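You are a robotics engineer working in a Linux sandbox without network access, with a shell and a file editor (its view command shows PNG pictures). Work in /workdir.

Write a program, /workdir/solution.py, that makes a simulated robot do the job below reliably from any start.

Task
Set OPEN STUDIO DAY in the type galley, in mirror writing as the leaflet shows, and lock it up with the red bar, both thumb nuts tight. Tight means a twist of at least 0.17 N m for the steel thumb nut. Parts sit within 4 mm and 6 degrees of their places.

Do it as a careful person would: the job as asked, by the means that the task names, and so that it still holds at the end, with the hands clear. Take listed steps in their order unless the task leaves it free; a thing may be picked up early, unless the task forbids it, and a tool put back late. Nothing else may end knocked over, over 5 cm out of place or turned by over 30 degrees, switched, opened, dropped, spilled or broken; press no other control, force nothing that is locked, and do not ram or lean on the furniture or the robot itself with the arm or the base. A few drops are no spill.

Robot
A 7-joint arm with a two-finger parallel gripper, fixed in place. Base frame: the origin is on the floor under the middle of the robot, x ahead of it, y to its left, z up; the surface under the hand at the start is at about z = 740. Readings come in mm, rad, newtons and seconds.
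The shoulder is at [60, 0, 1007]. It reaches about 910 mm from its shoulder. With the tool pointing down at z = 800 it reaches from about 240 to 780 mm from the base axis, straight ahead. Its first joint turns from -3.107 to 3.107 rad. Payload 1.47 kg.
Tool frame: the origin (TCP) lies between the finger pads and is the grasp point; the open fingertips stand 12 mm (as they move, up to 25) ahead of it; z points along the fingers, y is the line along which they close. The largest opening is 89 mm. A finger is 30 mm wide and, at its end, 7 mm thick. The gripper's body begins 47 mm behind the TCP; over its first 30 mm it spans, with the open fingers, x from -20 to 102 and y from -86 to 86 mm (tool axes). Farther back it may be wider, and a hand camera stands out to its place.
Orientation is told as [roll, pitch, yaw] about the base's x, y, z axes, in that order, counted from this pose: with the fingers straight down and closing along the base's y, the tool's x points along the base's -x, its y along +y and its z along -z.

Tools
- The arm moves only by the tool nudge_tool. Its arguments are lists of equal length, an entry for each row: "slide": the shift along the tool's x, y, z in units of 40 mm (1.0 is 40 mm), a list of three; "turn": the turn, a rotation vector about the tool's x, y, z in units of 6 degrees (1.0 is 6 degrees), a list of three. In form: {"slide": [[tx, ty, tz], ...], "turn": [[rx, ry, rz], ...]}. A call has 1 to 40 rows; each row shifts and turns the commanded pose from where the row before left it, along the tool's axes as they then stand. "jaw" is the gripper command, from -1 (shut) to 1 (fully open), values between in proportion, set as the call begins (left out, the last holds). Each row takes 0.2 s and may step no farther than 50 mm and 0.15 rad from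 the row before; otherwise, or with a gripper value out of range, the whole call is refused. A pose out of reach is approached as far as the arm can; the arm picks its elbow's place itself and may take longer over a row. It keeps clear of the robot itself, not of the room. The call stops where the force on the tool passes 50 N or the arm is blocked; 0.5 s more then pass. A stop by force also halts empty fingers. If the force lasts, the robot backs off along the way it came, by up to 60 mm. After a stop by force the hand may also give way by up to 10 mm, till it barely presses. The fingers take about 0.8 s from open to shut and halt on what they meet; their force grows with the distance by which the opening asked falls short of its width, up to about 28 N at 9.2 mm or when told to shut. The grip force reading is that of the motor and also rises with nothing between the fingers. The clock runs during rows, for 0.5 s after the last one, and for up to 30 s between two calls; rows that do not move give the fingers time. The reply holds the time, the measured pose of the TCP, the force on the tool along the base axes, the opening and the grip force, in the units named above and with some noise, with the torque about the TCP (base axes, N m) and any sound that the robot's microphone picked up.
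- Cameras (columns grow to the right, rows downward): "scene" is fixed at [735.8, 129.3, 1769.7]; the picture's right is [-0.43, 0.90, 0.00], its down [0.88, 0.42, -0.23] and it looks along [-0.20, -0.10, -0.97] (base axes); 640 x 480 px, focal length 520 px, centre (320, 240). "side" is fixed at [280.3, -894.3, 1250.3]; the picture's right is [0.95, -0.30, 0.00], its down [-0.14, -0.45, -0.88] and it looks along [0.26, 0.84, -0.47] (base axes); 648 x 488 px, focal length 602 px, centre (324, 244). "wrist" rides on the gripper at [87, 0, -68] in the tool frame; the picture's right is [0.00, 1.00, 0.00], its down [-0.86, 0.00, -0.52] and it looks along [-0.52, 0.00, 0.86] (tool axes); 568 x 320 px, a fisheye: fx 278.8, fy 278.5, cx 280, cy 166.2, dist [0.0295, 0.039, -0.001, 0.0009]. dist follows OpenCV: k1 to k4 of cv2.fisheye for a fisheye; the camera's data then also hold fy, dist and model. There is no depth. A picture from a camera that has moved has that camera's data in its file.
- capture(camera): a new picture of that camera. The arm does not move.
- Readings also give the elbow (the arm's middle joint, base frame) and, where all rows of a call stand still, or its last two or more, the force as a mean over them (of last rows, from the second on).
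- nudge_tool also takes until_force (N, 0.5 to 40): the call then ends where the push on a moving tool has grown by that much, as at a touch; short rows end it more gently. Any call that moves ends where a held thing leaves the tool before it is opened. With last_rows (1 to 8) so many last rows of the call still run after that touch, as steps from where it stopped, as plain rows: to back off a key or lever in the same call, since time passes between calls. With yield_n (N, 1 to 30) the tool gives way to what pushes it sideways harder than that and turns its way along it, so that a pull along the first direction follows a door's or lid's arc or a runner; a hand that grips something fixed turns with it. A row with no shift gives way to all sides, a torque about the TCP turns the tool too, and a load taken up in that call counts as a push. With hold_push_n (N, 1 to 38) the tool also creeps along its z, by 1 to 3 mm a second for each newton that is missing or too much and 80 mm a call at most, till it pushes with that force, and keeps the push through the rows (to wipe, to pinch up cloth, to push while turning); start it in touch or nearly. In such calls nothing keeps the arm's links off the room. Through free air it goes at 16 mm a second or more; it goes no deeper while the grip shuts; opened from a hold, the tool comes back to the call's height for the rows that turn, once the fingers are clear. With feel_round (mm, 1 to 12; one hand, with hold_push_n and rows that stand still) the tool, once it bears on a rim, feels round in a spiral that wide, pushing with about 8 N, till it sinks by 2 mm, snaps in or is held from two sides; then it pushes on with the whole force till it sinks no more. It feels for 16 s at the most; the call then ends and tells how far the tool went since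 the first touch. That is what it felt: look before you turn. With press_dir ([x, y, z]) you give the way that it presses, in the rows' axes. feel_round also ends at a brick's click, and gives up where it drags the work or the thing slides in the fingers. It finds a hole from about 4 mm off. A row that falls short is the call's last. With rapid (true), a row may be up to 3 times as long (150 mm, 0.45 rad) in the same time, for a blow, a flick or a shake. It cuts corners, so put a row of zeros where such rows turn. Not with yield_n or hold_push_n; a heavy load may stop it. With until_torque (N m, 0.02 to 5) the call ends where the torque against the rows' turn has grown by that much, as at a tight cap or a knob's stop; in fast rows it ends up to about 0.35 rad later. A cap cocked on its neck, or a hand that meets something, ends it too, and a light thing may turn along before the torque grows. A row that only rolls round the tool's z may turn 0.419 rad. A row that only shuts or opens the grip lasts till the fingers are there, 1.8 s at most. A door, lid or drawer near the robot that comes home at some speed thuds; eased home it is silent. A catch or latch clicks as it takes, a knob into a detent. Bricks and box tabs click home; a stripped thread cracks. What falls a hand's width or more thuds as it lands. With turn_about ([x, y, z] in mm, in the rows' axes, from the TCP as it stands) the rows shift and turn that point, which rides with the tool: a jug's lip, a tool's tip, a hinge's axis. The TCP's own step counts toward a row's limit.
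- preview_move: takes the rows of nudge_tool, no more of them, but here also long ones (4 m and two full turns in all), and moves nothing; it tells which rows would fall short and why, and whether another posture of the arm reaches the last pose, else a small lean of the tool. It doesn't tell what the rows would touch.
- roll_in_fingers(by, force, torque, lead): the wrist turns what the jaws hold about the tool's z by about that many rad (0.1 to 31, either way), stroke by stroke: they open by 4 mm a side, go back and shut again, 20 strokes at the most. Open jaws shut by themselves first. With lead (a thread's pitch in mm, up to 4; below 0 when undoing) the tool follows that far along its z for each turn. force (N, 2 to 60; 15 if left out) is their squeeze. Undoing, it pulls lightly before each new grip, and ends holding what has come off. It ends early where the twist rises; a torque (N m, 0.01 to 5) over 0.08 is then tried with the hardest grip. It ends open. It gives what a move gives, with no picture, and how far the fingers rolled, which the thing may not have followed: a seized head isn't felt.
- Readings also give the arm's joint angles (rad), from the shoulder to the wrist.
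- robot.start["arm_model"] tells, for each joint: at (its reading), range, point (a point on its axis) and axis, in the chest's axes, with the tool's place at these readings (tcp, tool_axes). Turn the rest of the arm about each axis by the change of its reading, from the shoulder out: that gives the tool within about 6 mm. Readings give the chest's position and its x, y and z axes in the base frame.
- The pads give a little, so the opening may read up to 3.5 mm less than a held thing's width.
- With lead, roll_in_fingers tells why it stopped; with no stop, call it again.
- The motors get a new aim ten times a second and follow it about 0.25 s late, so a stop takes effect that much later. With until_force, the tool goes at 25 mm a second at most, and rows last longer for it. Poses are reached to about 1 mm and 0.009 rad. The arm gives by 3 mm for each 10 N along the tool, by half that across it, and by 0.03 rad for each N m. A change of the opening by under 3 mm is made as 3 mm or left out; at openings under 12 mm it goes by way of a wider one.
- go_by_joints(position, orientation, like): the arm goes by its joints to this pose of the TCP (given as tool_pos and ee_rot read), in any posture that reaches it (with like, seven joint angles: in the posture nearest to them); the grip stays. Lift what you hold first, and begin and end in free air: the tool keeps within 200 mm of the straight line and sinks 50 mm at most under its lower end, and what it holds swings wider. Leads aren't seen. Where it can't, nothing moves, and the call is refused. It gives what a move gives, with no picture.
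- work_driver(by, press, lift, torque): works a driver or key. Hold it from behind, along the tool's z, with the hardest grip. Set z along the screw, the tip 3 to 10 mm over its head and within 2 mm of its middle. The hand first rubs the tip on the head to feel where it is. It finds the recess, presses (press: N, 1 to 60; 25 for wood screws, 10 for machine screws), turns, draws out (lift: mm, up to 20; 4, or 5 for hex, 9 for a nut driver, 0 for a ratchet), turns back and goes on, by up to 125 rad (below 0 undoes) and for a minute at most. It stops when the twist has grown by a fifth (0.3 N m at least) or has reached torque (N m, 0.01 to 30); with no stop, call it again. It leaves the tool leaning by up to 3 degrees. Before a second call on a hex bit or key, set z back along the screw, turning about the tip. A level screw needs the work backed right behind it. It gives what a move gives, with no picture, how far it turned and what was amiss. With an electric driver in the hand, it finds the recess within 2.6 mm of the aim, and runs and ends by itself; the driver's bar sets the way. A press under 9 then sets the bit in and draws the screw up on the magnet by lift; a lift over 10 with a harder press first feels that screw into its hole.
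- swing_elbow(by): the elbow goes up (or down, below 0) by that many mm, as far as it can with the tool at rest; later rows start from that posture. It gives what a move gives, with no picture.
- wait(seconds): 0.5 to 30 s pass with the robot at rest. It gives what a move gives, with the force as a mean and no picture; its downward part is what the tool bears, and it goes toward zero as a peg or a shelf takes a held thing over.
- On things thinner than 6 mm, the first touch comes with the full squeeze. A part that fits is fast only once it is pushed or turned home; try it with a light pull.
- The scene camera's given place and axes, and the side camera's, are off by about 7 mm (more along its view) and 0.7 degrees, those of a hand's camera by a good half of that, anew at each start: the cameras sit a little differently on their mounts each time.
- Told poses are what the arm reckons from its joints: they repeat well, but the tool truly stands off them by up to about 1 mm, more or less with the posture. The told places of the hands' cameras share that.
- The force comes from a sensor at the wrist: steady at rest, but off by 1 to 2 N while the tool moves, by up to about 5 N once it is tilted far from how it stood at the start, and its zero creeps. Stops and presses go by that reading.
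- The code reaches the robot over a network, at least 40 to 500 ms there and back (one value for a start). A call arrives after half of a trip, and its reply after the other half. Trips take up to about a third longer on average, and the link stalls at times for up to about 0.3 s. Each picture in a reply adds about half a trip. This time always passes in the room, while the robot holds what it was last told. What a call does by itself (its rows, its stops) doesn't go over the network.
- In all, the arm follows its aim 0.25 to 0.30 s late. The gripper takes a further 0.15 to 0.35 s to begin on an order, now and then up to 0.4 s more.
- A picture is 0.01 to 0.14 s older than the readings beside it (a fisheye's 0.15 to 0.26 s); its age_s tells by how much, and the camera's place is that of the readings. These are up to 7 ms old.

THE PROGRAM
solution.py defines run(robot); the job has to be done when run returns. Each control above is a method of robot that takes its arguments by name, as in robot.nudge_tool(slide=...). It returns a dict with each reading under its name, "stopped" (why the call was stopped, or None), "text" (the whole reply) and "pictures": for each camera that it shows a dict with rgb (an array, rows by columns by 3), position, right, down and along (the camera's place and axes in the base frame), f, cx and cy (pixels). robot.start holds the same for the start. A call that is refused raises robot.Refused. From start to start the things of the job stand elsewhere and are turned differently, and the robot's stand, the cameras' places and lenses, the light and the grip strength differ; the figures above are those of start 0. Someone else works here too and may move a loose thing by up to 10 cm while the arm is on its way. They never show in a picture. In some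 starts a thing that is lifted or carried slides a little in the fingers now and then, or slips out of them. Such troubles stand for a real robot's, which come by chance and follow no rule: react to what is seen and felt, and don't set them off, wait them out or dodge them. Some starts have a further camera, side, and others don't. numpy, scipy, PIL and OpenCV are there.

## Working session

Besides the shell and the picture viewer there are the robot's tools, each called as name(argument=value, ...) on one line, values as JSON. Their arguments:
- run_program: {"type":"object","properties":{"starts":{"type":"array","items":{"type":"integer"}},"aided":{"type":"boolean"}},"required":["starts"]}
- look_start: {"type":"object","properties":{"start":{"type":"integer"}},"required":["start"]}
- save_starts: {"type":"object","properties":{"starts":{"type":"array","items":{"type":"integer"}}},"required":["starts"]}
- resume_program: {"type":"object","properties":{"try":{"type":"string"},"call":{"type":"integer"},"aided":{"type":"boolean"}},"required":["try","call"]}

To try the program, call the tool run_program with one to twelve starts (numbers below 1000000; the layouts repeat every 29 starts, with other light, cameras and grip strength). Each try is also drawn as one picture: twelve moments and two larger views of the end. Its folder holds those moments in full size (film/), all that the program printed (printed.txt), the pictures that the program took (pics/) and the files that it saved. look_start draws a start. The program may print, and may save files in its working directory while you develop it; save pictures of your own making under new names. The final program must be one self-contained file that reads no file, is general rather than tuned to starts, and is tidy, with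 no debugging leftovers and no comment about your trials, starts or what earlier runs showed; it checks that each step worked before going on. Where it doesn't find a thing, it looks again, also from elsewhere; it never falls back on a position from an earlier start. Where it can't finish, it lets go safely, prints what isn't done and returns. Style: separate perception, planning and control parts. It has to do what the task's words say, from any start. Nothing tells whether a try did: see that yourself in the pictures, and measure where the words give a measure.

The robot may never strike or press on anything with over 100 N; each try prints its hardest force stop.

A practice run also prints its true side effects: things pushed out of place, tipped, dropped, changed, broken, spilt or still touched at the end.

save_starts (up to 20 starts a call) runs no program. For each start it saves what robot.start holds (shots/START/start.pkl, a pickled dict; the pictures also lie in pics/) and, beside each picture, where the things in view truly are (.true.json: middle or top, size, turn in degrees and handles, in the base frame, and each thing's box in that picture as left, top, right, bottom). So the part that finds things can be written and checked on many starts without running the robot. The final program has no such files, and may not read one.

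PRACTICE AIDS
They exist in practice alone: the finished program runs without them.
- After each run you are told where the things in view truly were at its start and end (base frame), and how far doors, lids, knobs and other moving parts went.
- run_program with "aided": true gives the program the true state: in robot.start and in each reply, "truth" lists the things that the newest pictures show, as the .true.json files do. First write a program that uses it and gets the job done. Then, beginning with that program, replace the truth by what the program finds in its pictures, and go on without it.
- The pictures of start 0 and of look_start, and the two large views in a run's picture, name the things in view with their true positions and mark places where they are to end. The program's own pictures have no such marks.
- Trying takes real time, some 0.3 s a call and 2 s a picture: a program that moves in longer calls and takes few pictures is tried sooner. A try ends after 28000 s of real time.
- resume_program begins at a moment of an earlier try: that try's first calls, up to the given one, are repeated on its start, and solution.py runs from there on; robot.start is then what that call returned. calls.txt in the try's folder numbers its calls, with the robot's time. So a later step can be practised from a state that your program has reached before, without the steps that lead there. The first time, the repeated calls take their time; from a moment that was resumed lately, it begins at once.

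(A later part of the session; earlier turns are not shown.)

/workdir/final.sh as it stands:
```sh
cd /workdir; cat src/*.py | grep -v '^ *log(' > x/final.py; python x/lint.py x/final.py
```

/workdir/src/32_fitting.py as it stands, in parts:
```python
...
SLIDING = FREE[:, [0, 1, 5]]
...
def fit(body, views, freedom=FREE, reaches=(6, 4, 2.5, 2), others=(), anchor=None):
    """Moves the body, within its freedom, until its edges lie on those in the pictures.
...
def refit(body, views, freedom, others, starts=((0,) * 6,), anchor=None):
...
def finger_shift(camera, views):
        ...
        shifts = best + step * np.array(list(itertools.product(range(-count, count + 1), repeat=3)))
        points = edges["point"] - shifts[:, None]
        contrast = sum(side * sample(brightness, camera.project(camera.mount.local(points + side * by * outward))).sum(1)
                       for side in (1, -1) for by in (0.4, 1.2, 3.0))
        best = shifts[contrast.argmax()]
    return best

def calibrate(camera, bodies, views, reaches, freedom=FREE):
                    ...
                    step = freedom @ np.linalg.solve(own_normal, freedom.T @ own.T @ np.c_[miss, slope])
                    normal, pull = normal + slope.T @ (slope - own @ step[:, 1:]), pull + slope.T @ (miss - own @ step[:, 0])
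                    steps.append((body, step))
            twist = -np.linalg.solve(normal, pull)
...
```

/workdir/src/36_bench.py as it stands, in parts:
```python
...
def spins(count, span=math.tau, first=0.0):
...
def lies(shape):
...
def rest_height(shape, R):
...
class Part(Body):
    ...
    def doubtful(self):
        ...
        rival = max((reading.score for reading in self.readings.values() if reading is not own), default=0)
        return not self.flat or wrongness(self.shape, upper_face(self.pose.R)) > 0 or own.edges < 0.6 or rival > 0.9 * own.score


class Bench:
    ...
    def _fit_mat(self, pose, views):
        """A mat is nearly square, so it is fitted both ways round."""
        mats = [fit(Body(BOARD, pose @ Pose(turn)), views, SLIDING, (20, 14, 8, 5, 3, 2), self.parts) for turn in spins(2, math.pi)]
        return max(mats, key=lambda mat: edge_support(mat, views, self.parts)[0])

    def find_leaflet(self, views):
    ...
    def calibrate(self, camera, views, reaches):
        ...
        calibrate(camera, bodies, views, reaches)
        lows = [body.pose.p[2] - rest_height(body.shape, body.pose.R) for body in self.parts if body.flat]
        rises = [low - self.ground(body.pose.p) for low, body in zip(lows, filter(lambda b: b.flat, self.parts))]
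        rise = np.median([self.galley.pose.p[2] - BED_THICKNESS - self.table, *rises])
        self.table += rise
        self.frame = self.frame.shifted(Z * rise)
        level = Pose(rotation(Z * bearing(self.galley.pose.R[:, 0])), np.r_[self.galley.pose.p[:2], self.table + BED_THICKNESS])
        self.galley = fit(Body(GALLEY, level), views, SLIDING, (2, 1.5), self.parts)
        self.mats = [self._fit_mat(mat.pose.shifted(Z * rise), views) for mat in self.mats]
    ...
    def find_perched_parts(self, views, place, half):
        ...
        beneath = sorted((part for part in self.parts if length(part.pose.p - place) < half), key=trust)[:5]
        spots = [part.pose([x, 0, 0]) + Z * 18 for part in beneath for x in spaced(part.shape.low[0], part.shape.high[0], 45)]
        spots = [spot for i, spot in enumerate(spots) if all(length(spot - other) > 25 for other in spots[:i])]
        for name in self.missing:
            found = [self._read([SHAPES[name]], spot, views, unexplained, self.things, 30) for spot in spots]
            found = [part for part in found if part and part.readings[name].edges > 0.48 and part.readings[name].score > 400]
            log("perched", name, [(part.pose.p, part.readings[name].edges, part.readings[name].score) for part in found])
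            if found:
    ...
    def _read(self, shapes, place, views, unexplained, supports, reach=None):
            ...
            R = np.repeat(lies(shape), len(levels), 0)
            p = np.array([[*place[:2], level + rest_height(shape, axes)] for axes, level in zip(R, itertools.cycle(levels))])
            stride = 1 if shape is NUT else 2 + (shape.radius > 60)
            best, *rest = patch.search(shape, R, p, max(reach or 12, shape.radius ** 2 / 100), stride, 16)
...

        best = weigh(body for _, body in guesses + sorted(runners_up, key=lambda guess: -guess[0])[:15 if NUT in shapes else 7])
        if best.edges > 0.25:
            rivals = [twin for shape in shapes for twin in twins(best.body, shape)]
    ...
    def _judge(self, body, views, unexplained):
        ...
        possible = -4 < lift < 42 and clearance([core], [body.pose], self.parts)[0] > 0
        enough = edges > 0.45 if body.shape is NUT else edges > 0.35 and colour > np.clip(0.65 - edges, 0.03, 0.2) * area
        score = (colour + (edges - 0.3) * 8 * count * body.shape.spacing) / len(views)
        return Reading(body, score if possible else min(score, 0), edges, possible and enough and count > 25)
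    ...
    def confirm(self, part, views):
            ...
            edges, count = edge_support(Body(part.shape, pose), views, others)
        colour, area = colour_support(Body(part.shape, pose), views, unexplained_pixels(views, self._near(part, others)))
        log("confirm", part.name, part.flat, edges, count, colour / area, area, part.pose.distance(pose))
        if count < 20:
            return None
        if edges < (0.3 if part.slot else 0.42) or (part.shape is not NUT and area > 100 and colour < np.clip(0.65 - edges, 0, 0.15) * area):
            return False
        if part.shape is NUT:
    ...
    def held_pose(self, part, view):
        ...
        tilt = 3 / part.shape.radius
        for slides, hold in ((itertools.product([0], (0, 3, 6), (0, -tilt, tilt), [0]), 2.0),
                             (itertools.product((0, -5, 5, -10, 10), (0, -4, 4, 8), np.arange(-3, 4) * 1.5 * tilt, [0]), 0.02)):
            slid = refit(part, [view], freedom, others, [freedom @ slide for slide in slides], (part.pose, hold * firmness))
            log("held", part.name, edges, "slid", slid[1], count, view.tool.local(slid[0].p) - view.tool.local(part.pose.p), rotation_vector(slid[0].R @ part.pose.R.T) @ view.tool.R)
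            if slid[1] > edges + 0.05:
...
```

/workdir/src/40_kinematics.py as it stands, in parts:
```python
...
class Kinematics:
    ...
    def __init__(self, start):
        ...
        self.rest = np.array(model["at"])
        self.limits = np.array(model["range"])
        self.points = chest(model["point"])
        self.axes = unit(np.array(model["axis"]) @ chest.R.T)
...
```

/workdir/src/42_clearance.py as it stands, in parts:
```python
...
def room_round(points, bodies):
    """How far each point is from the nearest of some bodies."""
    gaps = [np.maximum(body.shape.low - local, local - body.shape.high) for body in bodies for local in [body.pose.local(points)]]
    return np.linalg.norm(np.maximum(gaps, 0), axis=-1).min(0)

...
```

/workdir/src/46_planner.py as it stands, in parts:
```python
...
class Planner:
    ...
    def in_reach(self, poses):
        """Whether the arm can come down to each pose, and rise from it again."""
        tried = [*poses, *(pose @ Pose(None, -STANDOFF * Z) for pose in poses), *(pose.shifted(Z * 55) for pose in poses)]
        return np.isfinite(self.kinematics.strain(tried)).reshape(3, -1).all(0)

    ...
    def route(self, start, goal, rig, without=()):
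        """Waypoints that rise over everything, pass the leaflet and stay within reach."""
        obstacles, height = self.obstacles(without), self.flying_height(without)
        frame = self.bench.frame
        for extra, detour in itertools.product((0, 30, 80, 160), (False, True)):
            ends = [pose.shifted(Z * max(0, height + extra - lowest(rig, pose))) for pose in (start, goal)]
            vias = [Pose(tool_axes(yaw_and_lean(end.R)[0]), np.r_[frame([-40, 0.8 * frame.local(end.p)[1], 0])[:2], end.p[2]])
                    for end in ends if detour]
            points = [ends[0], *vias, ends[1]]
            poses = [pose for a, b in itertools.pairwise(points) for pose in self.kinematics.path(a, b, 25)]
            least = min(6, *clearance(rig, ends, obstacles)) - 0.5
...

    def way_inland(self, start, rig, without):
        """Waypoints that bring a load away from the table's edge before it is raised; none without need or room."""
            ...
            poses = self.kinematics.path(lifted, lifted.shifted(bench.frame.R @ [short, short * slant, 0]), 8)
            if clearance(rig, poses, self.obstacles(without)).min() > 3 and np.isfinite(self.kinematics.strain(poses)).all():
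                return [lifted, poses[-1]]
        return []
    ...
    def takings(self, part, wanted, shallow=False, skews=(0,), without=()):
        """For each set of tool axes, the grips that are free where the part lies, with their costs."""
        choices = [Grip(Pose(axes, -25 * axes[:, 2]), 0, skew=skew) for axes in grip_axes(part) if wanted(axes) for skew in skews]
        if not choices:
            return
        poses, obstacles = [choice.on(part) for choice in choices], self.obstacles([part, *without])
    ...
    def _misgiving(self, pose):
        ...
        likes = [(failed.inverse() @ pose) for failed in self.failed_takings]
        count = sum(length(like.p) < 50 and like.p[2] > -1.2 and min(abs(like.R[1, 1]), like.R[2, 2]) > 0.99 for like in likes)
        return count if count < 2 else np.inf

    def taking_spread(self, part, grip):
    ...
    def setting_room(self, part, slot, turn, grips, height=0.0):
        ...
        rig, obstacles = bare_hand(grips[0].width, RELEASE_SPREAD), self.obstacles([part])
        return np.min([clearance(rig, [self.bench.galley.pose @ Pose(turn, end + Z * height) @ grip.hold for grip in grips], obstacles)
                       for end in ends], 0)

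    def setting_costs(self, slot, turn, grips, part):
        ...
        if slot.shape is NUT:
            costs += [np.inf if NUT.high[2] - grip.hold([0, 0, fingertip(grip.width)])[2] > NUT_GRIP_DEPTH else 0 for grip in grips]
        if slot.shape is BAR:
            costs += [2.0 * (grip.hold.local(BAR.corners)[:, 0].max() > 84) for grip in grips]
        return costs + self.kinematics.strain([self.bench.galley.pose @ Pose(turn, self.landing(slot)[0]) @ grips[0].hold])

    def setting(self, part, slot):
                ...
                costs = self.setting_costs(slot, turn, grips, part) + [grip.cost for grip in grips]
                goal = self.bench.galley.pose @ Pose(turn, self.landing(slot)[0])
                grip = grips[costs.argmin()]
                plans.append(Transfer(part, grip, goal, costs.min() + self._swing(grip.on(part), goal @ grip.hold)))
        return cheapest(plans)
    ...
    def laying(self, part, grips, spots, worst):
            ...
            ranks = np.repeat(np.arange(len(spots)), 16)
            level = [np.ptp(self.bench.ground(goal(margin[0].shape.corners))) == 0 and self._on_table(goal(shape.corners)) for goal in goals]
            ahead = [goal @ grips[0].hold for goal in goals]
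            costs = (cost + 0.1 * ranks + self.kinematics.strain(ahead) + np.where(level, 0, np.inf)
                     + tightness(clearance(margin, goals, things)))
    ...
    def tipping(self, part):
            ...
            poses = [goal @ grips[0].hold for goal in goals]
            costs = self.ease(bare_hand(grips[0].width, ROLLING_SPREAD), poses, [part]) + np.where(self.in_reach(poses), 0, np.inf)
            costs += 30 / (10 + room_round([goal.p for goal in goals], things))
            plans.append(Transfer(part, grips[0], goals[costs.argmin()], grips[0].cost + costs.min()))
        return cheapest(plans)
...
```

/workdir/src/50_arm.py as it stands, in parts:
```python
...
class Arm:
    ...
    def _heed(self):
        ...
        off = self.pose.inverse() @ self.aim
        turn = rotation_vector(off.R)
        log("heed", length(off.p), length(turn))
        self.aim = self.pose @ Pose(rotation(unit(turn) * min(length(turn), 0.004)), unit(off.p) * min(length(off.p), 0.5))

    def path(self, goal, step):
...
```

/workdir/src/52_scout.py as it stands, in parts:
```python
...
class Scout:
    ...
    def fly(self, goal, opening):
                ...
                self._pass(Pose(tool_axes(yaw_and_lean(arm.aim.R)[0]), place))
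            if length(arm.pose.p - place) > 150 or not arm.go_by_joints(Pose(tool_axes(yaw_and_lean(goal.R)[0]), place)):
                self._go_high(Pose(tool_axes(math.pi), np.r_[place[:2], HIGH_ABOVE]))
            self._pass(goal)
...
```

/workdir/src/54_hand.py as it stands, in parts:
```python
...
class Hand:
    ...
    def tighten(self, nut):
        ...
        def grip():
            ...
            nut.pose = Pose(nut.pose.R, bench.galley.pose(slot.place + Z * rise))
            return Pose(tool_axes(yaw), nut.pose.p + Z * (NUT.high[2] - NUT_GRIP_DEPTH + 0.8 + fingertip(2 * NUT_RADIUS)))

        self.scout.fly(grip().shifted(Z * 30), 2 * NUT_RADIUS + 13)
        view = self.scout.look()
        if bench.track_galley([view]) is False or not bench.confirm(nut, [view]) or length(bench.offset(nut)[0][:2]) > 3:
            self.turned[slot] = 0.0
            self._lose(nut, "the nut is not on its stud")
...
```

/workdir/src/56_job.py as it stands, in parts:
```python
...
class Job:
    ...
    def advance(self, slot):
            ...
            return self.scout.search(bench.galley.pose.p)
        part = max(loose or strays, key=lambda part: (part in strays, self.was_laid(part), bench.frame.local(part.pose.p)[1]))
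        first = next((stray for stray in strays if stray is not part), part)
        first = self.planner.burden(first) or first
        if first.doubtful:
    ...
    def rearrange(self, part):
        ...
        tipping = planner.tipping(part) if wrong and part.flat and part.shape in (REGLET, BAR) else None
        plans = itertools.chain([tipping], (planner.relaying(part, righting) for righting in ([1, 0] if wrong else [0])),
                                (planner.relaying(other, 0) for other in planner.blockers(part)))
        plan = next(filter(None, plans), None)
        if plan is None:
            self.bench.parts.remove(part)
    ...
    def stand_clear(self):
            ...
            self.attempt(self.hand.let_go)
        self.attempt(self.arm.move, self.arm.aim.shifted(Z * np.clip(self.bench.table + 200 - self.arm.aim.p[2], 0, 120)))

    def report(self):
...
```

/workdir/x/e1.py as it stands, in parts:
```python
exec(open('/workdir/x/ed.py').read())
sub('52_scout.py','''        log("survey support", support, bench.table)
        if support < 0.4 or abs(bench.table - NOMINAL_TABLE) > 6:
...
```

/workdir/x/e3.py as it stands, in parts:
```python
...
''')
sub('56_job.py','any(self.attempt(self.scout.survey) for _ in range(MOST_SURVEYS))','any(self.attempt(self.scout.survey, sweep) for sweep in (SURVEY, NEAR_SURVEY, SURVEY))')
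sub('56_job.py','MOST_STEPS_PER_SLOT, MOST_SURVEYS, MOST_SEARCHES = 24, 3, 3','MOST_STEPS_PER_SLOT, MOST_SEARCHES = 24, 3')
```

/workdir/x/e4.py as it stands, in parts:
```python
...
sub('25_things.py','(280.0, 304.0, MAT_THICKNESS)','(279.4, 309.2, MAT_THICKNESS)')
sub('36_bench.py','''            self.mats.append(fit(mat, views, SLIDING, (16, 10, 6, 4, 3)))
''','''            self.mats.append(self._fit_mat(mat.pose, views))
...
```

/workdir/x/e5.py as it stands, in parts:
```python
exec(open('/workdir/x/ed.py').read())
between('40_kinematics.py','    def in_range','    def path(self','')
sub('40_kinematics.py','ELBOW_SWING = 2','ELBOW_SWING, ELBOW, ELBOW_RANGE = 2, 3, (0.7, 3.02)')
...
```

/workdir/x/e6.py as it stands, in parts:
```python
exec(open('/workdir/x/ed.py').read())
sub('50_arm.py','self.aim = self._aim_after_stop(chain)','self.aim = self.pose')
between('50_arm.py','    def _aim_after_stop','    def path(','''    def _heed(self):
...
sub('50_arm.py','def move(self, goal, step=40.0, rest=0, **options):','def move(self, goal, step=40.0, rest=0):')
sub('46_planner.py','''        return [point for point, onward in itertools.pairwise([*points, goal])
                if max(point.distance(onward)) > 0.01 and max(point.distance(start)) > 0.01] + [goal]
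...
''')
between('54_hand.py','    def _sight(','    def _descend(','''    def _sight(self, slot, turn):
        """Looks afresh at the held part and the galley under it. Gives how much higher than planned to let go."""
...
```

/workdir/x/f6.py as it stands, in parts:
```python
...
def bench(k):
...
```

```bash
cd /workdir && cp -r src x/src_before_tidy && cat > x/p.py <<'EOF'
exec(open('/workdir/x/ed.py').read())
sub('40_kinematics.py','        self.limits = np.array(model["range"])\n','')
f='32_fitting.py'
sub(f,'''        points = edges["point"] - shifts[:, None]
        contrast = sum(side * sample(brightness, camera.project(camera.mount.local(points + side * by * outward))).sum(1)
                       for side in (1, -1) for by in (0.4, 1.2, 3.0))
''','''        points, across = camera.mount.local(edges["point"] - shifts[:, None]), outward @ camera.mount.R
        contrast = sum(side * sample(brightness, camera.project(points + side * by * across)).sum(1)
                       for side in (1, -1) for by in (0.4, 1.2, 3.0))
''')
sub(f,'''                    normal, pull = normal + slope.T @ (slope - own @ step[:, 1:]), pull + slope.T @ (miss - own @ step[:, 0])
''','''                    normal = normal + slope.T @ (slope - own @ step[:, 1:])
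                    pull = pull + slope.T @ (miss - own @ step[:, 0])
''')
f='36_bench.py'
sub(f,'''        return not self.flat or wrongness(self.shape, upper_face(self.pose.R)) > 0 or own.edges < 0.6 or rival > 0.9 * own.score
''','''        upright = self.flat and wrongness(self.shape, upper_face(self.pose.R)) == 0
        return not upright or own.edges < 0.6 or rival > 0.9 * own.score
''')
sub(f,'''        mats = [fit(Body(BOARD, pose @ Pose(turn)), views, SLIDING, (20, 14, 8, 5, 3, 2), self.parts) for turn in spins(2, math.pi)]
''','''        mats = [fit(Body(BOARD, pose @ Pose(turn)), views, SLIDING, (20, 14, 8, 5, 3, 2), self.parts)
                for turn in spins(2, math.pi)]
''')
sub(f,'''        level = Pose(rotation(Z * bearing(self.galley.pose.R[:, 0])), np.r_[self.galley.pose.p[:2], self.table + BED_THICKNESS])
''','''        pose = self.galley.pose
        level = Pose(rotation(Z * bearing(pose.R[:, 0])), np.r_[pose.p[:2], self.table + BED_THICKNESS])
''')
sub(f,'''        lows = [body.pose.p[2] - rest_height(body.shape, body.pose.R) for body in self.parts if body.flat]
        rises = [low - self.ground(body.pose.p) for low, body in zip(lows, filter(lambda b: b.flat, self.parts))]
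''','''        rises = [part.pose.p[2] - rest_height(part.shape, part.pose.R) - self.ground(part.pose.p)
                 for part in self.parts if part.flat]
''')
sub(f,'''        spots = [part.pose([x, 0, 0]) + Z * 18 for part in beneath for x in spaced(part.shape.low[0], part.shape.high[0], 45)]
''','''        spots = [part.pose(X * x) + Z * 18 for part in beneath
                 for x in spaced(part.shape.low[0], part.shape.high[0], 45)]
''')
sub(f,'''            found = [part for part in found if part and part.readings[name].edges > 0.48 and part.readings[name].score > 400]
''','''            found = [part for part in filter(None, found)
                     if part.readings[name].edges > 0.48 and part.readings[name].score > 400]
''')
sub(f,'''            p = np.array([[*place[:2], level + rest_height(shape, axes)] for axes, level in zip(R, itertools.cycle(levels))])
''','''            p = np.array([[*place[:2], level + rest_height(shape, axes)] for axes in lies(shape) for level in levels])
''')
sub(f,'''        best = weigh(body for _, body in guesses + sorted(runners_up, key=lambda guess: -guess[0])[:15 if NUT in shapes else 7])
''','''        guesses += sorted(runners_up, key=lambda guess: -guess[0])[:15 if NUT in shapes else 7]
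        best = weigh(body for _, body in guesses)
''')
sub(f,'''        enough = edges > 0.45 if body.shape is NUT else edges > 0.35 and colour > np.clip(0.65 - edges, 0.03, 0.2) * area
''','''        coloured = colour > np.clip(0.65 - edges, 0.03, 0.2) * area
        enough = edges > 0.45 if body.shape is NUT else edges > 0.35 and coloured
''')
sub(f,'''        colour, area = colour_support(Body(part.shape, pose), views, unexplained_pixels(views, self._near(part, others)))
''','''        unexplained = unexplained_pixels(views, self._near(part, others))
        colour, area = colour_support(Body(part.shape, pose), views, unexplained)
''')
sub(f,'''        if edges < (0.3 if part.slot else 0.42) or (part.shape is not NUT and area > 100 and colour < np.clip(0.65 - edges, 0, 0.15) * area):
''','''        discoloured = part.shape is not NUT and area > 100 and colour < np.clip(0.65 - edges, 0, 0.15) * area
        if discoloured or edges < (0.3 if part.slot else 0.42):
''')
sub(f,'''        for slides, hold in ((itertools.product([0], (0, 3, 6), (0, -tilt, tilt), [0]), 2.0),
                             (itertools.product((0, -5, 5, -10, 10), (0, -4, 4, 8), np.arange(-3, 4) * 1.5 * tilt, [0]), 0.02)):
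            slid = refit(part, [view], freedom, others, [freedom @ slide for slide in slides], (part.pose, hold * firmness))
''','''        small = itertools.product([0], (0, 3, 6), (0, -tilt, tilt), [0])
        large = itertools.product((0, -5, 5, -10, 10), (0, -4, 4, 8), np.arange(-3, 4) * 1.5 * tilt, [0])
        for slides, hold in ((small, 2.0), (large, 0.02)):
            starts = [freedom @ slide for slide in slides]
            slid = refit(part, [view], freedom, others, starts, (part.pose, hold * firmness))
''')
sub('42_clearance.py','''    gaps = [np.maximum(body.shape.low - local, local - body.shape.high) for body in bodies for local in [body.pose.local(points)]]
''','''    gaps = [np.maximum(body.shape.low - body.pose.local(points), body.pose.local(points) - body.shape.high)
            for body in bodies]
''')
f='46_planner.py'
sub(f,'''        tried = [*poses, *(pose @ Pose(None, -STANDOFF * Z) for pose in poses), *(pose.shifted(Z * 55) for pose in poses)]
''','''        before = [pose @ Pose(None, -STANDOFF * Z) for pose in poses]
        tried = [*poses, *before, *(pose.shifted(Z * 55) for pose in poses)]
''')
sub(f,'''        obstacles, height = self.obstacles(without), self.flying_height(without)
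        frame = self.bench.frame
''','''        obstacles, height = self.obstacles(without), self.flying_height(without)
''')
sub(f,'''            vias = [Pose(tool_axes(yaw_and_lean(end.R)[0]), np.r_[frame([-40, 0.8 * frame.local(end.p)[1], 0])[:2], end.p[2]])
                    for end in ends if detour]
            points = [ends[0], *vias, ends[1]]
''','''            points = [ends[0], *(self._drawn_in(end) for end in ends if detour), ends[1]]
''')
sub(f,'''    def way_inland(self''','''    def _drawn_in(self, pose):
        """An upright pose at the same height, over the middle line of the bench."""
        frame = self.bench.frame
        place = frame([-40, 0.8 * frame.local(pose.p)[1], 0])
        return Pose(tool_axes(yaw_and_lean(pose.R)[0]), np.r_[place[:2], pose.p[2]])

    def way_inland(self''')
sub(f,'''            if clearance(rig, poses, self.obstacles(without)).min() > 3 and np.isfinite(self.kinematics.strain(poses)).all():
''','''            free = clearance(rig, poses, self.obstacles(without)).min() > 3
            if free and np.isfinite(self.kinematics.strain(poses)).all():
''')
sub(f,'''        choices = [Grip(Pose(axes, -25 * axes[:, 2]), 0, skew=skew) for axes in grip_axes(part) if wanted(axes) for skew in skews]
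''','''        choices = [Grip(Pose(axes, -25 * axes[:, 2]), 0, skew=skew)
                   for axes in grip_axes(part) if wanted(axes) for skew in skews]
''')
sub(f,'''        count = sum(length(like.p) < 50 and like.p[2] > -1.2 and min(abs(like.R[1, 1]), like.R[2, 2]) > 0.99 for like in likes)
''','''        count = sum(length(like.p) < 50 and like.p[2] > -1.2 and min(abs(like.R[1, 1]), like.R[2, 2]) > 0.99
                    for like in likes)
''')
sub(f,'''        return np.min([clearance(rig, [self.bench.galley.pose @ Pose(turn, end + Z * height) @ grip.hold for grip in grips], obstacles)
                       for end in ends], 0)
''','''        goals = [self.bench.galley.pose @ Pose(turn, end + Z * height) for end in ends]
        return np.min([clearance(rig, [goal @ grip.hold for grip in grips], obstacles) for goal in goals], 0)
''')
sub(f,'''            costs += [np.inf if NUT.high[2] - grip.hold([0, 0, fingertip(grip.width)])[2] > NUT_GRIP_DEPTH else 0 for grip in grips]
''','''            depths = np.array([NUT.high[2] - grip.hold(Z * fingertip(grip.width))[2] for grip in grips])
            costs += np.where(depths > NUT_GRIP_DEPTH, np.inf, 0)
''')
sub(f,'''        return costs + self.kinematics.strain([self.bench.galley.pose @ Pose(turn, self.landing(slot)[0]) @ grips[0].hold])
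''','''        goal = self.bench.galley.pose @ Pose(turn, self.landing(slot)[0])
        return costs + self.kinematics.strain([goal @ grips[0].hold])
''')
sub(f,'''            level = [np.ptp(self.bench.ground(goal(margin[0].shape.corners))) == 0 and self._on_table(goal(shape.corners)) for goal in goals]
''','''            level = [np.ptp(self.bench.ground(goal(margin[0].shape.corners))) == 0
                     and self._on_table(goal(shape.corners)) for goal in goals]
''')
sub(f,'''            costs = self.ease(bare_hand(grips[0].width, ROLLING_SPREAD), poses, [part]) + np.where(self.in_reach(poses), 0, np.inf)
''','''            costs = self.ease(bare_hand(grips[0].width, ROLLING_SPREAD), poses, [part])
            costs += np.where(self.in_reach(poses), 0, np.inf)
''')
sub('50_arm.py','''        turn = rotation_vector(off.R)
        log("heed", length(off.p), length(turn))
        self.aim = self.pose @ Pose(rotation(unit(turn) * min(length(turn), 0.004)), unit(off.p) * min(length(off.p), 0.5))
''','''        turn, shift = rotation_vector(off.R), off.p
        turn, shift = unit(turn) * min(length(turn), 0.004), unit(shift) * min(length(shift), 0.5)
        self.aim = self.pose @ Pose(rotation(turn), shift)
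''')
sub('52_scout.py','''            if length(arm.pose.p - place) > 150 or not arm.go_by_joints(Pose(tool_axes(yaw_and_lean(goal.R)[0]), place)):
''','''            untwisted = Pose(tool_axes(yaw_and_lean(goal.R)[0]), place)
            if length(arm.pose.p - place) > 150 or not arm.go_by_joints(untwisted):
''')
f='54_hand.py'
sub(f,'''            return Pose(tool_axes(yaw), nut.pose.p + Z * (NUT.high[2] - NUT_GRIP_DEPTH + 0.8 + fingertip(2 * NUT_RADIUS)))
''','''            tips = nut.pose.p + Z * (NUT.high[2] - NUT_GRIP_DEPTH + 0.8)
            return Pose(tool_axes(yaw), tips + Z * fingertip(2 * NUT_RADIUS))
''')
sub(f,'''        if bench.track_galley([view]) is False or not bench.confirm(nut, [view]) or length(bench.offset(nut)[0][:2]) > 3:
''','''        in_sight = bench.track_galley([view]) is not False and bench.confirm(nut, [view])
        if not in_sight or length(bench.offset(nut)[0][:2]) > 3:
''')
f='56_job.py'
sub(f,'''        part = max(loose or strays, key=lambda part: (part in strays, self.was_laid(part), bench.frame.local(part.pose.p)[1]))
''','''        part = max(loose or strays,
                   key=lambda part: (part in strays, self.was_laid(part), bench.frame.local(part.pose.p)[1]))
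''')
sub(f,'''        plans = itertools.chain([tipping], (planner.relaying(part, righting) for righting in ([1, 0] if wrong else [0])),
                                (planner.relaying(other, 0) for other in planner.blockers(part)))
        plan = next(filter(None, plans), None)
''','''        relayings = (planner.relaying(part, righting) for righting in ([1, 0] if wrong else [0]))
        clearings = (planner.relaying(other, 0) for other in planner.blockers(part))
        plan = next(filter(None, itertools.chain([tipping], relayings, clearings)), None)
''')
sub(f,'''        self.attempt(self.arm.move, self.arm.aim.shifted(Z * np.clip(self.bench.table + 200 - self.arm.aim.p[2], 0, 120)))
''','''        rise = np.clip(self.bench.table + 200 - self.arm.aim.p[2], 0, 120)
        self.attempt(self.arm.move, self.arm.aim.shifted(Z * rise))
''')
EOF
python x/p.py && bash final.sh && bash build.sh && timeout 500 python x/c2.py 029_start148 2>&1 | tail -8; cat x/sum.sh
```

```text
unused local edges spacing
write-only attributes set()
2693 lines; over 120: 0 over 130: 0
029_start148
  calibrate    [ 84.94   0.86 -67.3 ] [-0.4  -0.44 -0.18] table 740.0 mats ['0.83', '0.70'] galley None tips 0.88 0
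  calibrate    [ 84.85   0.89 -67.03] [-0.42 -0.46 -0.18] table 740.0 mats ['0.81', '0.69'] galley 0.80 tips 0.89 0
  calibrate    [ 84.86   0.83 -67.2 ] [-0.37 -0.42 -0.18] table 740.0 mats ['0.82', '0.80'] galley 0.80 tips 0.89 20
  end          [ 84.86   0.83 -67.2 ] [-0.37 -0.42 -0.18] table 740.1 mats ['0.84', '0.80'] galley 0.80 tips 0.89 20
True {} [ 0.3  0.  -0.3] 57s MB 323.94921875
# summary of a batch: per start survey line, setbacks, end offsets
for d in /workdir/runs/$1_start*; do echo "## $(basename $d) $(grep -h 'survey support' $d/log.txt | awk '{printf "%s/%s ",$5,$6}') $(grep -h SURVEY $d/log.txt | sed -E 's/.*(missing .*) real.*/\1/') $(grep -h DONE $d/log.txt | cut -d' ' -f1,2,5,7)"; grep -h "rearrange\|CRASH\|REFUSED" $d/log.txt | awk '{printf "%s:%s%s ",$1,$5,($NF=="True"?"":"~")}'; echo; done
```

run_program(starts=[177,176,190,193,194,195,198,200,202])

```text
start 177: the program ran to its end; ended at 1958 s after 914 calls; force stops 0; side effects: none; picture: runs/030_start177/film.png
truly, at the start (base frame, mm): type galley middle [519.0, -102.0, 753.0], turned -6.0 degrees; wood letter o sort middle [663.0, 49.0, 759.0], turned 34.0 degrees; wood letter p sort middle [667.0, 189.0, 761.0], turned -93.0 degrees; wood letter e sort middle [597.0, 88.0, 761.0], turned -57.0 degrees; wood letter n sort middle [515.0, 106.0, 761.0], turned -35.0 degrees; narrow spacing quad middle [568.0, -278.0, 757.0], turned -86.0 degrees; wood reglet middle [381.0, 144.0, 757.0], turned 68.0 degrees; wood letter s sort middle [568.0, 296.0, 761.0], turned -95.0 degrees; wood letter t sort middle [681.0, 117.0, 761.0], turned 14.0 degrees; wood letter u sort middle [512.0, 343.0, 759.0], turned -28.0 degrees; wood letter d sort middle [644.0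, 296.0, 761.0], turned -86.0 degrees; wood letter i sort middle [736.0, -412.0, 752.0], turned -86.0 degrees; wood letter o sort middle [701.0, -266.0, 756.0], turned 5.0 degrees; wood reglet middle [495.0, -331.0, 757.0], turned -89.0 degrees; wood letter d sort middle [739.0, -353.0, 752.0], turned 114.0 degrees; wood letter a sort middle [568.0, 228.0, 761.0], turned -94.0 degrees
truly, at the end (base frame, mm): type galley middle [518.0, -101.0, 753.0], turned -7.0 degrees; wood letter o sort middle [589.0, -47.0, 758.0], turned -7.0 degrees; wood letter p sort middle [560.0, -43.0, 758.0], turned -7.0 degrees; wood letter e sort middle [535.0, -40.0, 758.0], turned -7.0 degrees; wood letter n sort middle [506.0, -37.0, 758.0], turned -7.0 degrees; narrow spacing quad middle [469.0, -33.0, 754.0], turned -7.0 degrees; wood reglet middle [523.0, -66.0, 754.0], turned -7.0 degrees; wood letter s sort middle [585.0, -99.0, 758.0], turned -7.0 degrees; wood letter t sort middle [558.0, -96.0, 758.0], turned -7.0 degrees; wood letter u sort middle [531.0, -93.0, 758.0], turned -7.0 degrees; wood letter d sort middle [502.0, -90.0, 758.0], turned -7.0 degrees; wood letter i sort middle [480.0, -87.0, 758.0], turned 173.0 degrees; wood letter o sort middle [457.0, -84.0, 758.0], turned 173.0 degrees; wood reglet middle [516.0, -118.0, 754.0], turned -7.0 degrees; wood letter d sort middle [578.0, -152.0, 758.0], turned -7.0 degrees; wood letter a sort middle [546.0, -148.0, 758.0], turned -7.0 degrees
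Setback: found no grip on the D.
Setback: the U is not where it was.
Setback: found no grip on the I.
The forme is set and locked up.

start 176: the program ran to its end; ended at 1376 s after 623 calls; force stops 0; side effects: none; picture: runs/030_start176/film.png
truly, at the start (base frame, mm): type galley middle [488.0, 209.0, 753.0], turned 46.0 degrees; wood letter o sort middle [371.0, 372.0, 761.0], turned 87.0 degrees; wood letter p sort middle [148.0, 417.0, 761.0], turned -101.0 degrees; wood letter e sort middle [462.0, 450.0, 761.0], turned 22.0 degrees; wood letter n sort middle [302.0, 394.0, 761.0], turned 121.0 degrees; narrow spacing quad middle [672.0, 132.0, 757.0], turned -42.0 degrees; wood reglet middle [252.0, 301.0, 757.0], turned -72.0 degrees; wood letter s sort middle [240.0, 506.0, 761.0], turned 45.0 degrees; wood letter t sort middle [404.0, 584.0, 757.0], turned -167.0 degrees; wood letter u sort middle [407.0, 474.0, 761.0], turned -29.0 degrees; wood letter d sort middle [333.0, 548.0, 761.0], turned 68.0 degrees; wood letter i sort middle [869.0, 178.0, 752.0], turned -104.0 degrees; wood letter o sort middle [695.0, 207.0, 761.0], turned -38.0 degrees; wood reglet middle [675.0, 11.0, 757.0], turned -42.0 degrees; wood letter d sort middle [745.0, 168.0, 761.0], turned 48.0 degrees; wood letter a sort middle [303.0, 617.0, 761.0], turned -101.0 degrees
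truly, at the end (base frame, mm): type galley middle [486.0, 208.0, 753.0], turned 46.0 degrees; wood letter o sort middle [486.0, 298.0, 758.0], turned 46.0 degrees; wood letter p sort middle [465.0, 277.0, 758.0], turned 46.0 degrees; wood letter e sort middle [448.0, 258.0, 758.0], turned 46.0 degrees; wood letter n sort middle [428.0, 238.0, 758.0], turned 46.0 degrees; narrow spacing quad middle [402.0, 211.0, 754.0], turned 46.0 degrees; wood reglet middle [460.0, 233.0, 754.0], turned -134.0 degrees; wood letter s sort middle [525.0, 263.0, 758.0], turned 46.0 degrees; wood letter t sort middle [507.0, 243.0, 758.0], turned 46.0 degrees; wood letter u sort middle [488.0, 224.0, 758.0], turned 46.0 degrees; wood letter d sort middle [467.0, 202.0, 758.0], turned 46.0 degrees; wood letter i sort middle [452.0, 187.0, 758.0], turned -134.0 degrees; wood letter o sort middle [436.0, 170.0, 758.0], turned 46.0 degrees; wood reglet middle [498.0, 197.0, 754.0], turned 46.0 degrees; wood letter d sort middle [562.0, 225.0, 758.0], turned 46.0 degrees; wood letter a sort middle [540.0, 202.0, 758.0], turned 46.0 degrees
The forme is set and locked up.

start 190: the program ran to its end; ended at 1497 s after 749 calls; force stops 0; side effects: none; picture: runs/030_start190/film.png
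truly, at the start (base frame, mm): type galley middle [626.0, -105.0, 753.0], turned -90.0 degrees; wood letter o sort middle [653.0, 101.0, 761.0], turned 28.0 degrees; wood letter p sort middle [658.0, 264.0, 761.0], turned -7.0 degrees; wood letter e sort middle [489.0, 174.0, 761.0], turned -11.0 degrees; wood letter n sort middle [524.0, 66.0, 761.0], turned -117.0 degrees; narrow spacing quad middle [615.0, -281.0, 757.0], turned -87.0 degrees; wood reglet middle [436.0, 65.0, 757.0], turned 114.0 degrees; wood letter s sort middle [534.0, 289.0, 761.0], turned 69.0 degrees; wood letter t sort middle [587.0, 89.0, 761.0], turned 64.0 degrees; wood letter u sort middle [607.0, 159.0, 761.0], turned -92.0 degrees; wood letter d sort middle [735.0, 284.0, 758.0], turned -135.0 degrees; wood letter i sort middle [751.0, -472.0, 747.0], turned -73.0 degrees; wood letter o sort middle [700.0, -343.0, 761.0], turned -179.0 degrees; wood reglet middle [517.0, -356.0, 757.0], turned 95.0 degrees; wood letter d sort middle [762.0, -289.0, 752.0], turned 19.0 degrees; wood letter a sort middle [443.0, 317.0, 761.0], turned 89.0 degrees
truly, at the end (base frame, mm): type galley middle [626.0, -104.0, 753.0], turned -90.0 degrees; wood letter o sort middle [689.0, -168.0, 758.0], turned 90.0 degrees; wood letter p sort middle [689.0, -139.0, 758.0], turned -90.0 degrees; wood letter e sort middle [689.0, -113.0, 758.0], turned -90.0 degrees; wood letter n sort middle [689.0, -85.0, 758.0], turned -90.0 degrees; narrow spacing quad middle [689.0, -47.0, 754.0], turned -90.0 degrees; wood reglet middle [663.0, -105.0, 754.0], turned 90.0 degrees; wood letter s sort middle [636.0, -171.0, 758.0], turned 90.0 degrees; wood letter t sort middle [636.0, -144.0, 758.0], turned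 -90.0 degrees; wood letter u sort middle [636.0, -117.0, 758.0], turned -90.0 degrees; wood letter d sort middle [636.0, -87.0, 758.0], turned -90.0 degrees; wood letter i sort middle [636.0, -65.0, 758.0], turned 90.0 degrees; wood letter o sort middle [636.0, -42.0, 758.0], turned 90.0 degrees; wood reglet middle [610.0, -104.0, 754.0], turned 90.0 degrees; wood letter d sort middle [584.0, -170.0, 758.0], turned -90.0 degrees; wood letter a sort middle [584.0, -138.0, 758.0], turned -90.0 degrees
Setback: the E is not where it was.
Setback: the I slipped out.
The forme is set and locked up.

start 193: the program ran to its end; ended at 1579 s after 715 calls; force stops 0; side effects: none; picture: runs/030_start193/film.png
truly, at the start (base frame, mm): type galley middle [517.0, -45.0, 753.0], turned -88.0 degrees; wood letter o sort middle [571.0, 114.0, 761.0], turned -153.0 degrees; wood letter p sort middle [597.0, 258.0, 761.0], turned 167.0 degrees; wood letter e sort middle [547.0, 197.0, 761.0], turned -127.0 degrees; wood letter n sort middle [504.0, 129.0, 761.0], turned -160.0 degrees; narrow spacing quad middle [355.0, -115.0, 748.0], turned 97.0 degrees; wood reglet middle [361.0, 88.0, 746.0], turned 3.0 degrees; wood letter s sort middle [462.0, 326.0, 761.0], turned 106.0 degrees; wood letter t sort middle [637.0, 148.0, 761.0], turned -54.0 degrees; wood letter u sort middle [500.0, 394.0, 756.0], turned 90.0 degrees; wood letter d sort middle [638.0, 352.0, 761.0], turned -23.0 degrees; wood letter i sort middle [756.0, -342.0, 752.0], turned -128.0 degrees; wood letter o sort middle [552.0, -215.0, 761.0], turned -39.0 degrees; wood reglet middle [451.0, -286.0, 757.0], turned -89.0 degrees; wood letter d sort middle [600.0, -291.0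, 761.0], turned -86.0 degrees; wood letter a sort middle [343.0, 364.0, 761.0], turned 14.0 degrees
truly, at the end (base frame, mm): type galley middle [517.0, -46.0, 753.0], turned -88.0 degrees; wood letter o sort middle [581.0, -108.0, 758.0], turned 92.0 degrees; wood letter p sort middle [580.0, -78.0, 758.0], turned -88.0 degrees; wood letter e sort middle [580.0, -53.0, 758.0], turned -88.0 degrees; wood letter n sort middle [579.0, -24.0, 758.0], turned 92.0 degrees; narrow spacing quad middle [578.0, 14.0, 754.0], turned 92.0 degrees; wood reglet middle [553.0, -44.0, 754.0], turned -88.0 degrees; wood letter s sort middle [529.0, -111.0, 758.0], turned 92.0 degrees; wood letter t sort middle [528.0, -85.0, 758.0], turned -88.0 degrees; wood letter u sort middle [527.0, -57.0, 758.0], turned -88.0 degrees; wood letter d sort middle [526.0, -28.0, 758.0], turned -88.0 degrees; wood letter i sort middle [525.0, -6.0, 758.0], turned -88.0 degrees; wood letter o sort middle [525.0, 17.0, 758.0], turned -88.0 degrees; wood reglet middle [500.0, -46.0, 754.0], turned -88.0 degrees; wood letter d sort middle [476.0, -112.0, 758.0], turned -88.0 degrees; wood letter a sort middle [475.0, -80.0, 758.0], turned -88.0 degrees
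Setback: the O is not where it was.
Setback: the N slipped out.
The forme is set and locked up.

start 194: the program ran to its end; ended at 3059 s after 1273 calls; force stops 0; side effects: none; picture: runs/030_start194/film.png
truly, at the start (base frame, mm): type galley middle [535.0, -41.0, 753.0], turned -92.0 degrees; wood letter o sort middle [602.0, 135.0, 761.0], turned 30.0 degrees; wood letter p sort middle [396.0, 373.0, 761.0], turned 2.0 degrees; wood letter e sort middle [489.0, 375.0, 761.0], turned -148.0 degrees; wood letter n sort middle [366.0, 257.0, 758.0], turned -145.0 degrees; narrow spacing quad middle [570.0, -206.0, 757.0], turned 31.0 degrees; wood reglet middle [415.0, 215.0, 757.0], turned -90.0 degrees; wood letter s sort middle [584.0, 368.0, 761.0], turned -41.0 degrees; wood letter t sort middle [498.0, 136.0, 761.0], turned 66.0 degrees; wood letter u sort middle [665.0, 186.0, 761.0], turned -102.0 degrees; wood letter d sort middle [659.0, 326.0, 761.0], turned 66.0 degrees; wood letter i sort middle [714.0, -383.0, 747.0], turned -40.0 degrees; wood letter o sort middle [642.0, -200.0, 761.0], turned -167.0 degrees; wood reglet middle [495.0, -285.0, 757.0], turned -90.0 degrees; wood letter d sort middle [670.0, -312.0, 761.0], turned 111.0 degrees; wood letter a sort middle [568.0, 278.0, 761.0], turned -94.0 degrees
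truly, at the end (base frame, mm): type galley middle [535.0, -41.0, 753.0], turned -92.0 degrees; wood letter o sort middle [595.0, -107.0, 758.0], turned 88.0 degrees; wood letter p sort middle [596.0, -78.0, 758.0], turned -92.0 degrees; wood letter e sort middle [597.0, -52.0, 758.0], turned -92.0 degrees; wood letter n sort middle [598.0, -24.0, 758.0], turned 88.0 degrees; narrow spacing quad middle [599.0, 15.0, 754.0], turned 88.0 degrees; wood reglet middle [571.0, -43.0, 754.0], turned -92.0 degrees; wood letter s sort middle [542.0, -107.0, 758.0], turned -92.0 degrees; wood letter t sort middle [543.0, -80.0, 758.0], turned -92.0 degrees; wood letter u sort middle [544.0, -53.0, 758.0], turned -92.0 degrees; wood letter d sort middle [545.0, -24.0, 758.0], turned -92.0 degrees; wood letter i sort middle [546.0, -2.0, 758.0], turned -92.0 degrees; wood letter o sort middle [546.0, 21.0, 758.0], turned -92.0 degrees; wood reglet middle [518.0, -40.0, 754.0], turned -92.0 degrees; wood letter d sort middle [489.0, -104.0, 758.0], turned -92.0 degrees; wood letter a sort middle [490.0, -72.0, 758.0], turned -92.0 degrees
Setback: the nut slipped out.
Not done: the nut of line 7 is not set.

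start 195: the program ran to its end; ended at 1627 s after 676 calls; force stops 0; side effects: none; picture: runs/030_start195/film.png
truly, at the start (base frame, mm): type galley middle [557.0, -7.0, 753.0], turned 87.0 degrees; wood letter o sort middle [496.0, 438.0, 761.0], turned 100.0 degrees; wood letter p sort middle [705.0, 339.0, 761.0], turned -92.0 degrees; wood letter e sort middle [576.0, 243.0, 761.0], turned -42.0 degrees; wood letter n sort middle [518.0, 222.0, 761.0], turned -168.0 degrees; narrow spacing quad middle [618.0, -182.0, 757.0], turned -87.0 degrees; wood reglet middle [422.0, 199.0, 754.0], turned 115.0 degrees; wood letter s sort middle [629.0, 407.0, 761.0], turned -95.0 degrees; wood letter t sort middle [575.0, 180.0, 761.0], turned 119.0 degrees; wood letter u sort middle [716.0, 202.0, 761.0], turned -162.0 degrees; wood letter d sort middle [705.0, 407.0, 761.0], turned -86.0 degrees; wood letter i sort middle [704.0, -372.0, 761.0], turned -145.0 degrees; wood letter o sort middle [712.0, -146.0, 761.0], turned 62.0 degrees; wood reglet middle [545.0, -235.0, 757.0], turned -90.0 degrees; wood letter d sort middle [763.0, -264.0, 755.0], turned -1.0 degrees; wood letter a sort middle [568.0, 423.0, 761.0], turned 77.0 degrees
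truly, at the end (base frame, mm): type galley middle [555.0, -7.0, 753.0], turned 87.0 degrees; wood letter o sort middle [496.0, 60.0, 758.0], turned 87.0 degrees; wood letter p sort middle [495.0, 31.0, 758.0], turned 87.0 degrees; wood letter e sort middle [494.0, 5.0, 758.0], turned 87.0 degrees; wood letter n sort middle [492.0, -23.0, 758.0], turned 87.0 degrees; narrow spacing quad middle [490.0, -61.0, 754.0], turned -93.0 degrees; wood reglet middle [519.0, -4.0, 754.0], turned 87.0 degrees; wood letter s sort middle [549.0, 60.0, 758.0], turned -93.0 degrees; wood letter t sort middle [548.0, 33.0, 758.0], turned 87.0 degrees; wood letter u sort middle [546.0, 6.0, 758.0], turned 87.0 degrees; wood letter d sort middle [545.0, -24.0, 758.0], turned 87.0 degrees; wood letter i sort middle [544.0, -46.0, 758.0], turned 87.0 degrees; wood letter o sort middle [543.0, -69.0, 758.0], turned 87.0 degrees; wood reglet middle [572.0, -7.0, 754.0], turned -93.0 degrees; wood letter d sort middle [602.0, 56.0, 758.0], turned 87.0 degrees; wood letter a sort middle [600.0, 24.0, 758.0], turned 87.0 degrees
Setback: the U slipped out.
Setback: the D slipped out.
The forme is set and locked up.

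start 198: the program ran to its end; ended at 1685 s after 734 calls; force stops 0; side effects: none; picture: runs/030_start198/film.png
truly, at the start (base frame, mm): type galley middle [565.0, -40.0, 753.0], turned -90.0 degrees; wood letter o sort middle [394.0, 181.0, 761.0], turned -6.0 degrees; wood letter p sort middle [576.0, 285.0, 761.0], turned 47.0 degrees; wood letter e sort middle [651.0, 139.0, 761.0], turned 25.0 degrees; wood letter n sort middle [464.0, 167.0, 761.0], turned -30.0 degrees; narrow spacing quad middle [550.0, -221.0, 757.0], turned -101.0 degrees; wood reglet middle [411.0, 88.0, 746.0], turned -179.0 degrees; wood letter s sort middle [595.0, 352.0, 761.0], turned 130.0 degrees; wood letter t sort middle [651.0, 213.0, 761.0], turned 57.0 degrees; wood letter u sort middle [567.0, 165.0, 761.0], turned 153.0 degrees; wood letter d sort middle [675.0, 360.0, 761.0], turned -55.0 degrees; wood letter i sort middle [732.0, -342.0, 752.0], turned -37.0 degrees; wood letter o sort middle [638.0, -254.0, 761.0], turned 158.0 degrees; wood reglet middle [471.0, -246.0, 757.0], turned -89.0 degrees; wood letter d sort middle [667.0, -313.0, 761.0], turned 3.0 degrees; wood letter a sort middle [460.0, 338.0, 761.0], turned 79.0 degrees
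truly, at the end (base frame, mm): type galley middle [565.0, -40.0, 753.0], turned -90.0 degrees; wood letter o sort middle [627.0, -104.0, 758.0], turned -90.0 degrees; wood letter p sort middle [627.0, -74.0, 758.0], turned -90.0 degrees; wood letter e sort middle [627.0, -49.0, 758.0], turned -90.0 degrees; wood letter n sort middle [627.0, -20.0, 758.0], turned -90.0 degrees; narrow spacing quad middle [627.0, 17.0, 754.0], turned -90.0 degrees; wood reglet middle [601.0, -40.0, 754.0], turned -90.0 degrees; wood letter s sort middle [575.0, -106.0, 758.0], turned 90.0 degrees; wood letter t sort middle [574.0, -79.0, 758.0], turned -90.0 degrees; wood letter u sort middle [574.0, -52.0, 758.0], turned -90.0 degrees; wood letter d sort middle [574.0, -23.0, 758.0], turned -90.0 degrees; wood letter i sort middle [574.0, -1.0, 758.0], turned 90.0 degrees; wood letter o sort middle [574.0, 22.0, 758.0], turned 90.0 degrees; wood reglet middle [548.0, -39.0, 754.0], turned -90.0 degrees; wood letter d sort middle [522.0, -105.0, 758.0], turned -90.0 degrees; wood letter a sort middle [522.0, -73.0, 758.0], turned -90.0 degrees
Setback: the wide quad slipped out.
Setback: the nut has tipped in the fingers.
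The forme is set and locked up.

start 200: the program ran to its end; ended at 1390 s after 673 calls; force stops 0; side effects: none; picture: runs/030_start200/film.png
truly, at the start (base frame, mm): type galley middle [514.0, 10.0, 753.0], turned -90.0 degrees; wood letter o sort middle [524.0, 200.0, 761.0], turned -86.0 degrees; wood letter p sort middle [626.0, 353.0, 761.0], turned 2.0 degrees; wood letter e sort middle [300.0, 152.0, 752.0], turned 33.0 degrees; wood letter n sort middle [598.0, 181.0, 761.0], turned -60.0 degrees; narrow spacing quad middle [524.0, -167.0, 757.0], turned 84.0 degrees; wood reglet middle [380.0, 174.0, 757.0], turned 98.0 degrees; wood letter s sort middle [445.0, 318.0, 761.0], turned 97.0 degrees; wood letter t sort middle [610.0, 242.0, 761.0], turned -97.0 degrees; wood letter u sort middle [450.0, 183.0, 761.0], turned -99.0 degrees; wood letter d sort middle [584.0, 409.0, 761.0], turned -82.0 degrees; wood letter i sort middle [690.0, -360.0, 752.0], turned -24.0 degrees; wood letter o sort middle [607.0, -122.0, 757.0], turned -91.0 degrees; wood reglet middle [445.0, -235.0, 757.0], turned -90.0 degrees; wood letter d sort middle [588.0, -206.0, 761.0], turned -162.0 degrees; wood letter a sort middle [451.0, 378.0, 761.0], turned -74.0 degrees
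truly, at the end (base frame, mm): type galley middle [514.0, 10.0, 753.0], turned -90.0 degrees; wood letter o sort middle [577.0, -54.0, 758.0], turned -90.0 degrees; wood letter p sort middle [577.0, -24.0, 758.0], turned -90.0 degrees; wood letter e sort middle [577.0, 1.0, 758.0], turned -90.0 degrees; wood letter n sort middle [577.0, 30.0, 758.0], turned -90.0 degrees; narrow spacing quad middle [577.0, 68.0, 754.0], turned 90.0 degrees; wood reglet middle [550.0, 11.0, 754.0], turned 90.0 degrees; wood letter s sort middle [524.0, -56.0, 758.0], turned 90.0 degrees; wood letter t sort middle [524.0, -29.0, 758.0], turned -90.0 degrees; wood letter u sort middle [524.0, -2.0, 758.0], turned -90.0 degrees; wood letter d sort middle [524.0, 28.0, 758.0], turned -90.0 degrees; wood letter i sort middle [524.0, 50.0, 758.0], turned 90.0 degrees; wood letter o sort middle [524.0, 73.0, 758.0], turned -90.0 degrees; wood reglet middle [498.0, 10.0, 754.0], turned -90.0 degrees; wood letter d sort middle [471.0, -55.0, 758.0], turned -90.0 degrees; wood letter a sort middle [471.0, -23.0, 758.0], turned -90.0 degrees
Setback: the E is not where it was.
Setback: found no free way.
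Setback: the S is not where it was.
The forme is set and locked up.

start 202: the program ran to its end; ended at 1453 s after 650 calls; force stops 0; side effects: none; picture: runs/030_start202/film.png
truly, at the start (base frame, mm): type galley middle [521.0, -90.0, 753.0], turned -87.0 degrees; wood letter o sort middle [511.0, 128.0, 761.0], turned 69.0 degrees; wood letter p sort middle [626.0, 319.0, 761.0], turned 22.0 degrees; wood letter e sort middle [589.0, 67.0, 761.0], turned -4.0 degrees; wood letter n sort middle [393.0, 334.0, 761.0], turned 99.0 degrees; narrow spacing quad middle [373.0, -176.0, 748.0], turned 131.0 degrees; wood reglet middle [335.0, 149.0, 757.0], turned -124.0 degrees; wood letter s sort middle [311.0, 324.0, 756.0], turned -179.0 degrees; wood letter t sort middle [457.0, 66.0, 761.0], turned 148.0 degrees; wood letter u sort middle [575.0, 157.0, 761.0], turned -75.0 degrees; wood letter d sort middle [550.0, 294.0, 761.0], turned 107.0 degrees; wood letter i sort middle [594.0, -411.0, 761.0], turned -87.0 degrees; wood letter o sort middle [645.0, -279.0, 758.0], turned -73.0 degrees; wood reglet middle [445.0, -335.0, 757.0], turned -90.0 degrees; wood letter d sort middle [633.0, -342.0, 761.0], turned -87.0 degrees; wood letter a sort middle [518.0, 228.0, 761.0], turned -94.0 degrees
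truly, at the end (base frame, mm): type galley middle [521.0, -90.0, 753.0], turned -87.0 degrees; wood letter o sort middle [587.0, -151.0, 758.0], turned 93.0 degrees; wood letter p sort middle [586.0, -122.0, 758.0], turned -87.0 degrees; wood letter e sort middle [584.0, -96.0, 758.0], turned -87.0 degrees; wood letter n sort middle [583.0, -68.0, 758.0], turned 93.0 degrees; narrow spacing quad middle [581.0, -30.0, 754.0], turned 93.0 degrees; wood reglet middle [557.0, -88.0, 754.0], turned -87.0 degrees; wood letter s sort middle [534.0, -156.0, 758.0], turned 93.0 degrees; wood letter t sort middle [533.0, -129.0, 758.0], turned -87.0 degrees; wood letter u sort middle [532.0, -102.0, 758.0], turned -87.0 degrees; wood letter d sort middle [530.0, -72.0, 758.0], turned -87.0 degrees; wood letter i sort middle [529.0, -50.0, 758.0], turned -87.0 degrees; wood letter o sort middle [528.0, -27.0, 758.0], turned 93.0 degrees; wood reglet middle [505.0, -91.0, 754.0], turned -87.0 degrees; wood letter d sort middle [482.0, -157.0, 758.0], turned -87.0 degrees; wood letter a sort middle [480.0, -125.0, 758.0], turned -87.0 degrees
Setback: the D slipped out.
The forme is set and locked up.
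```

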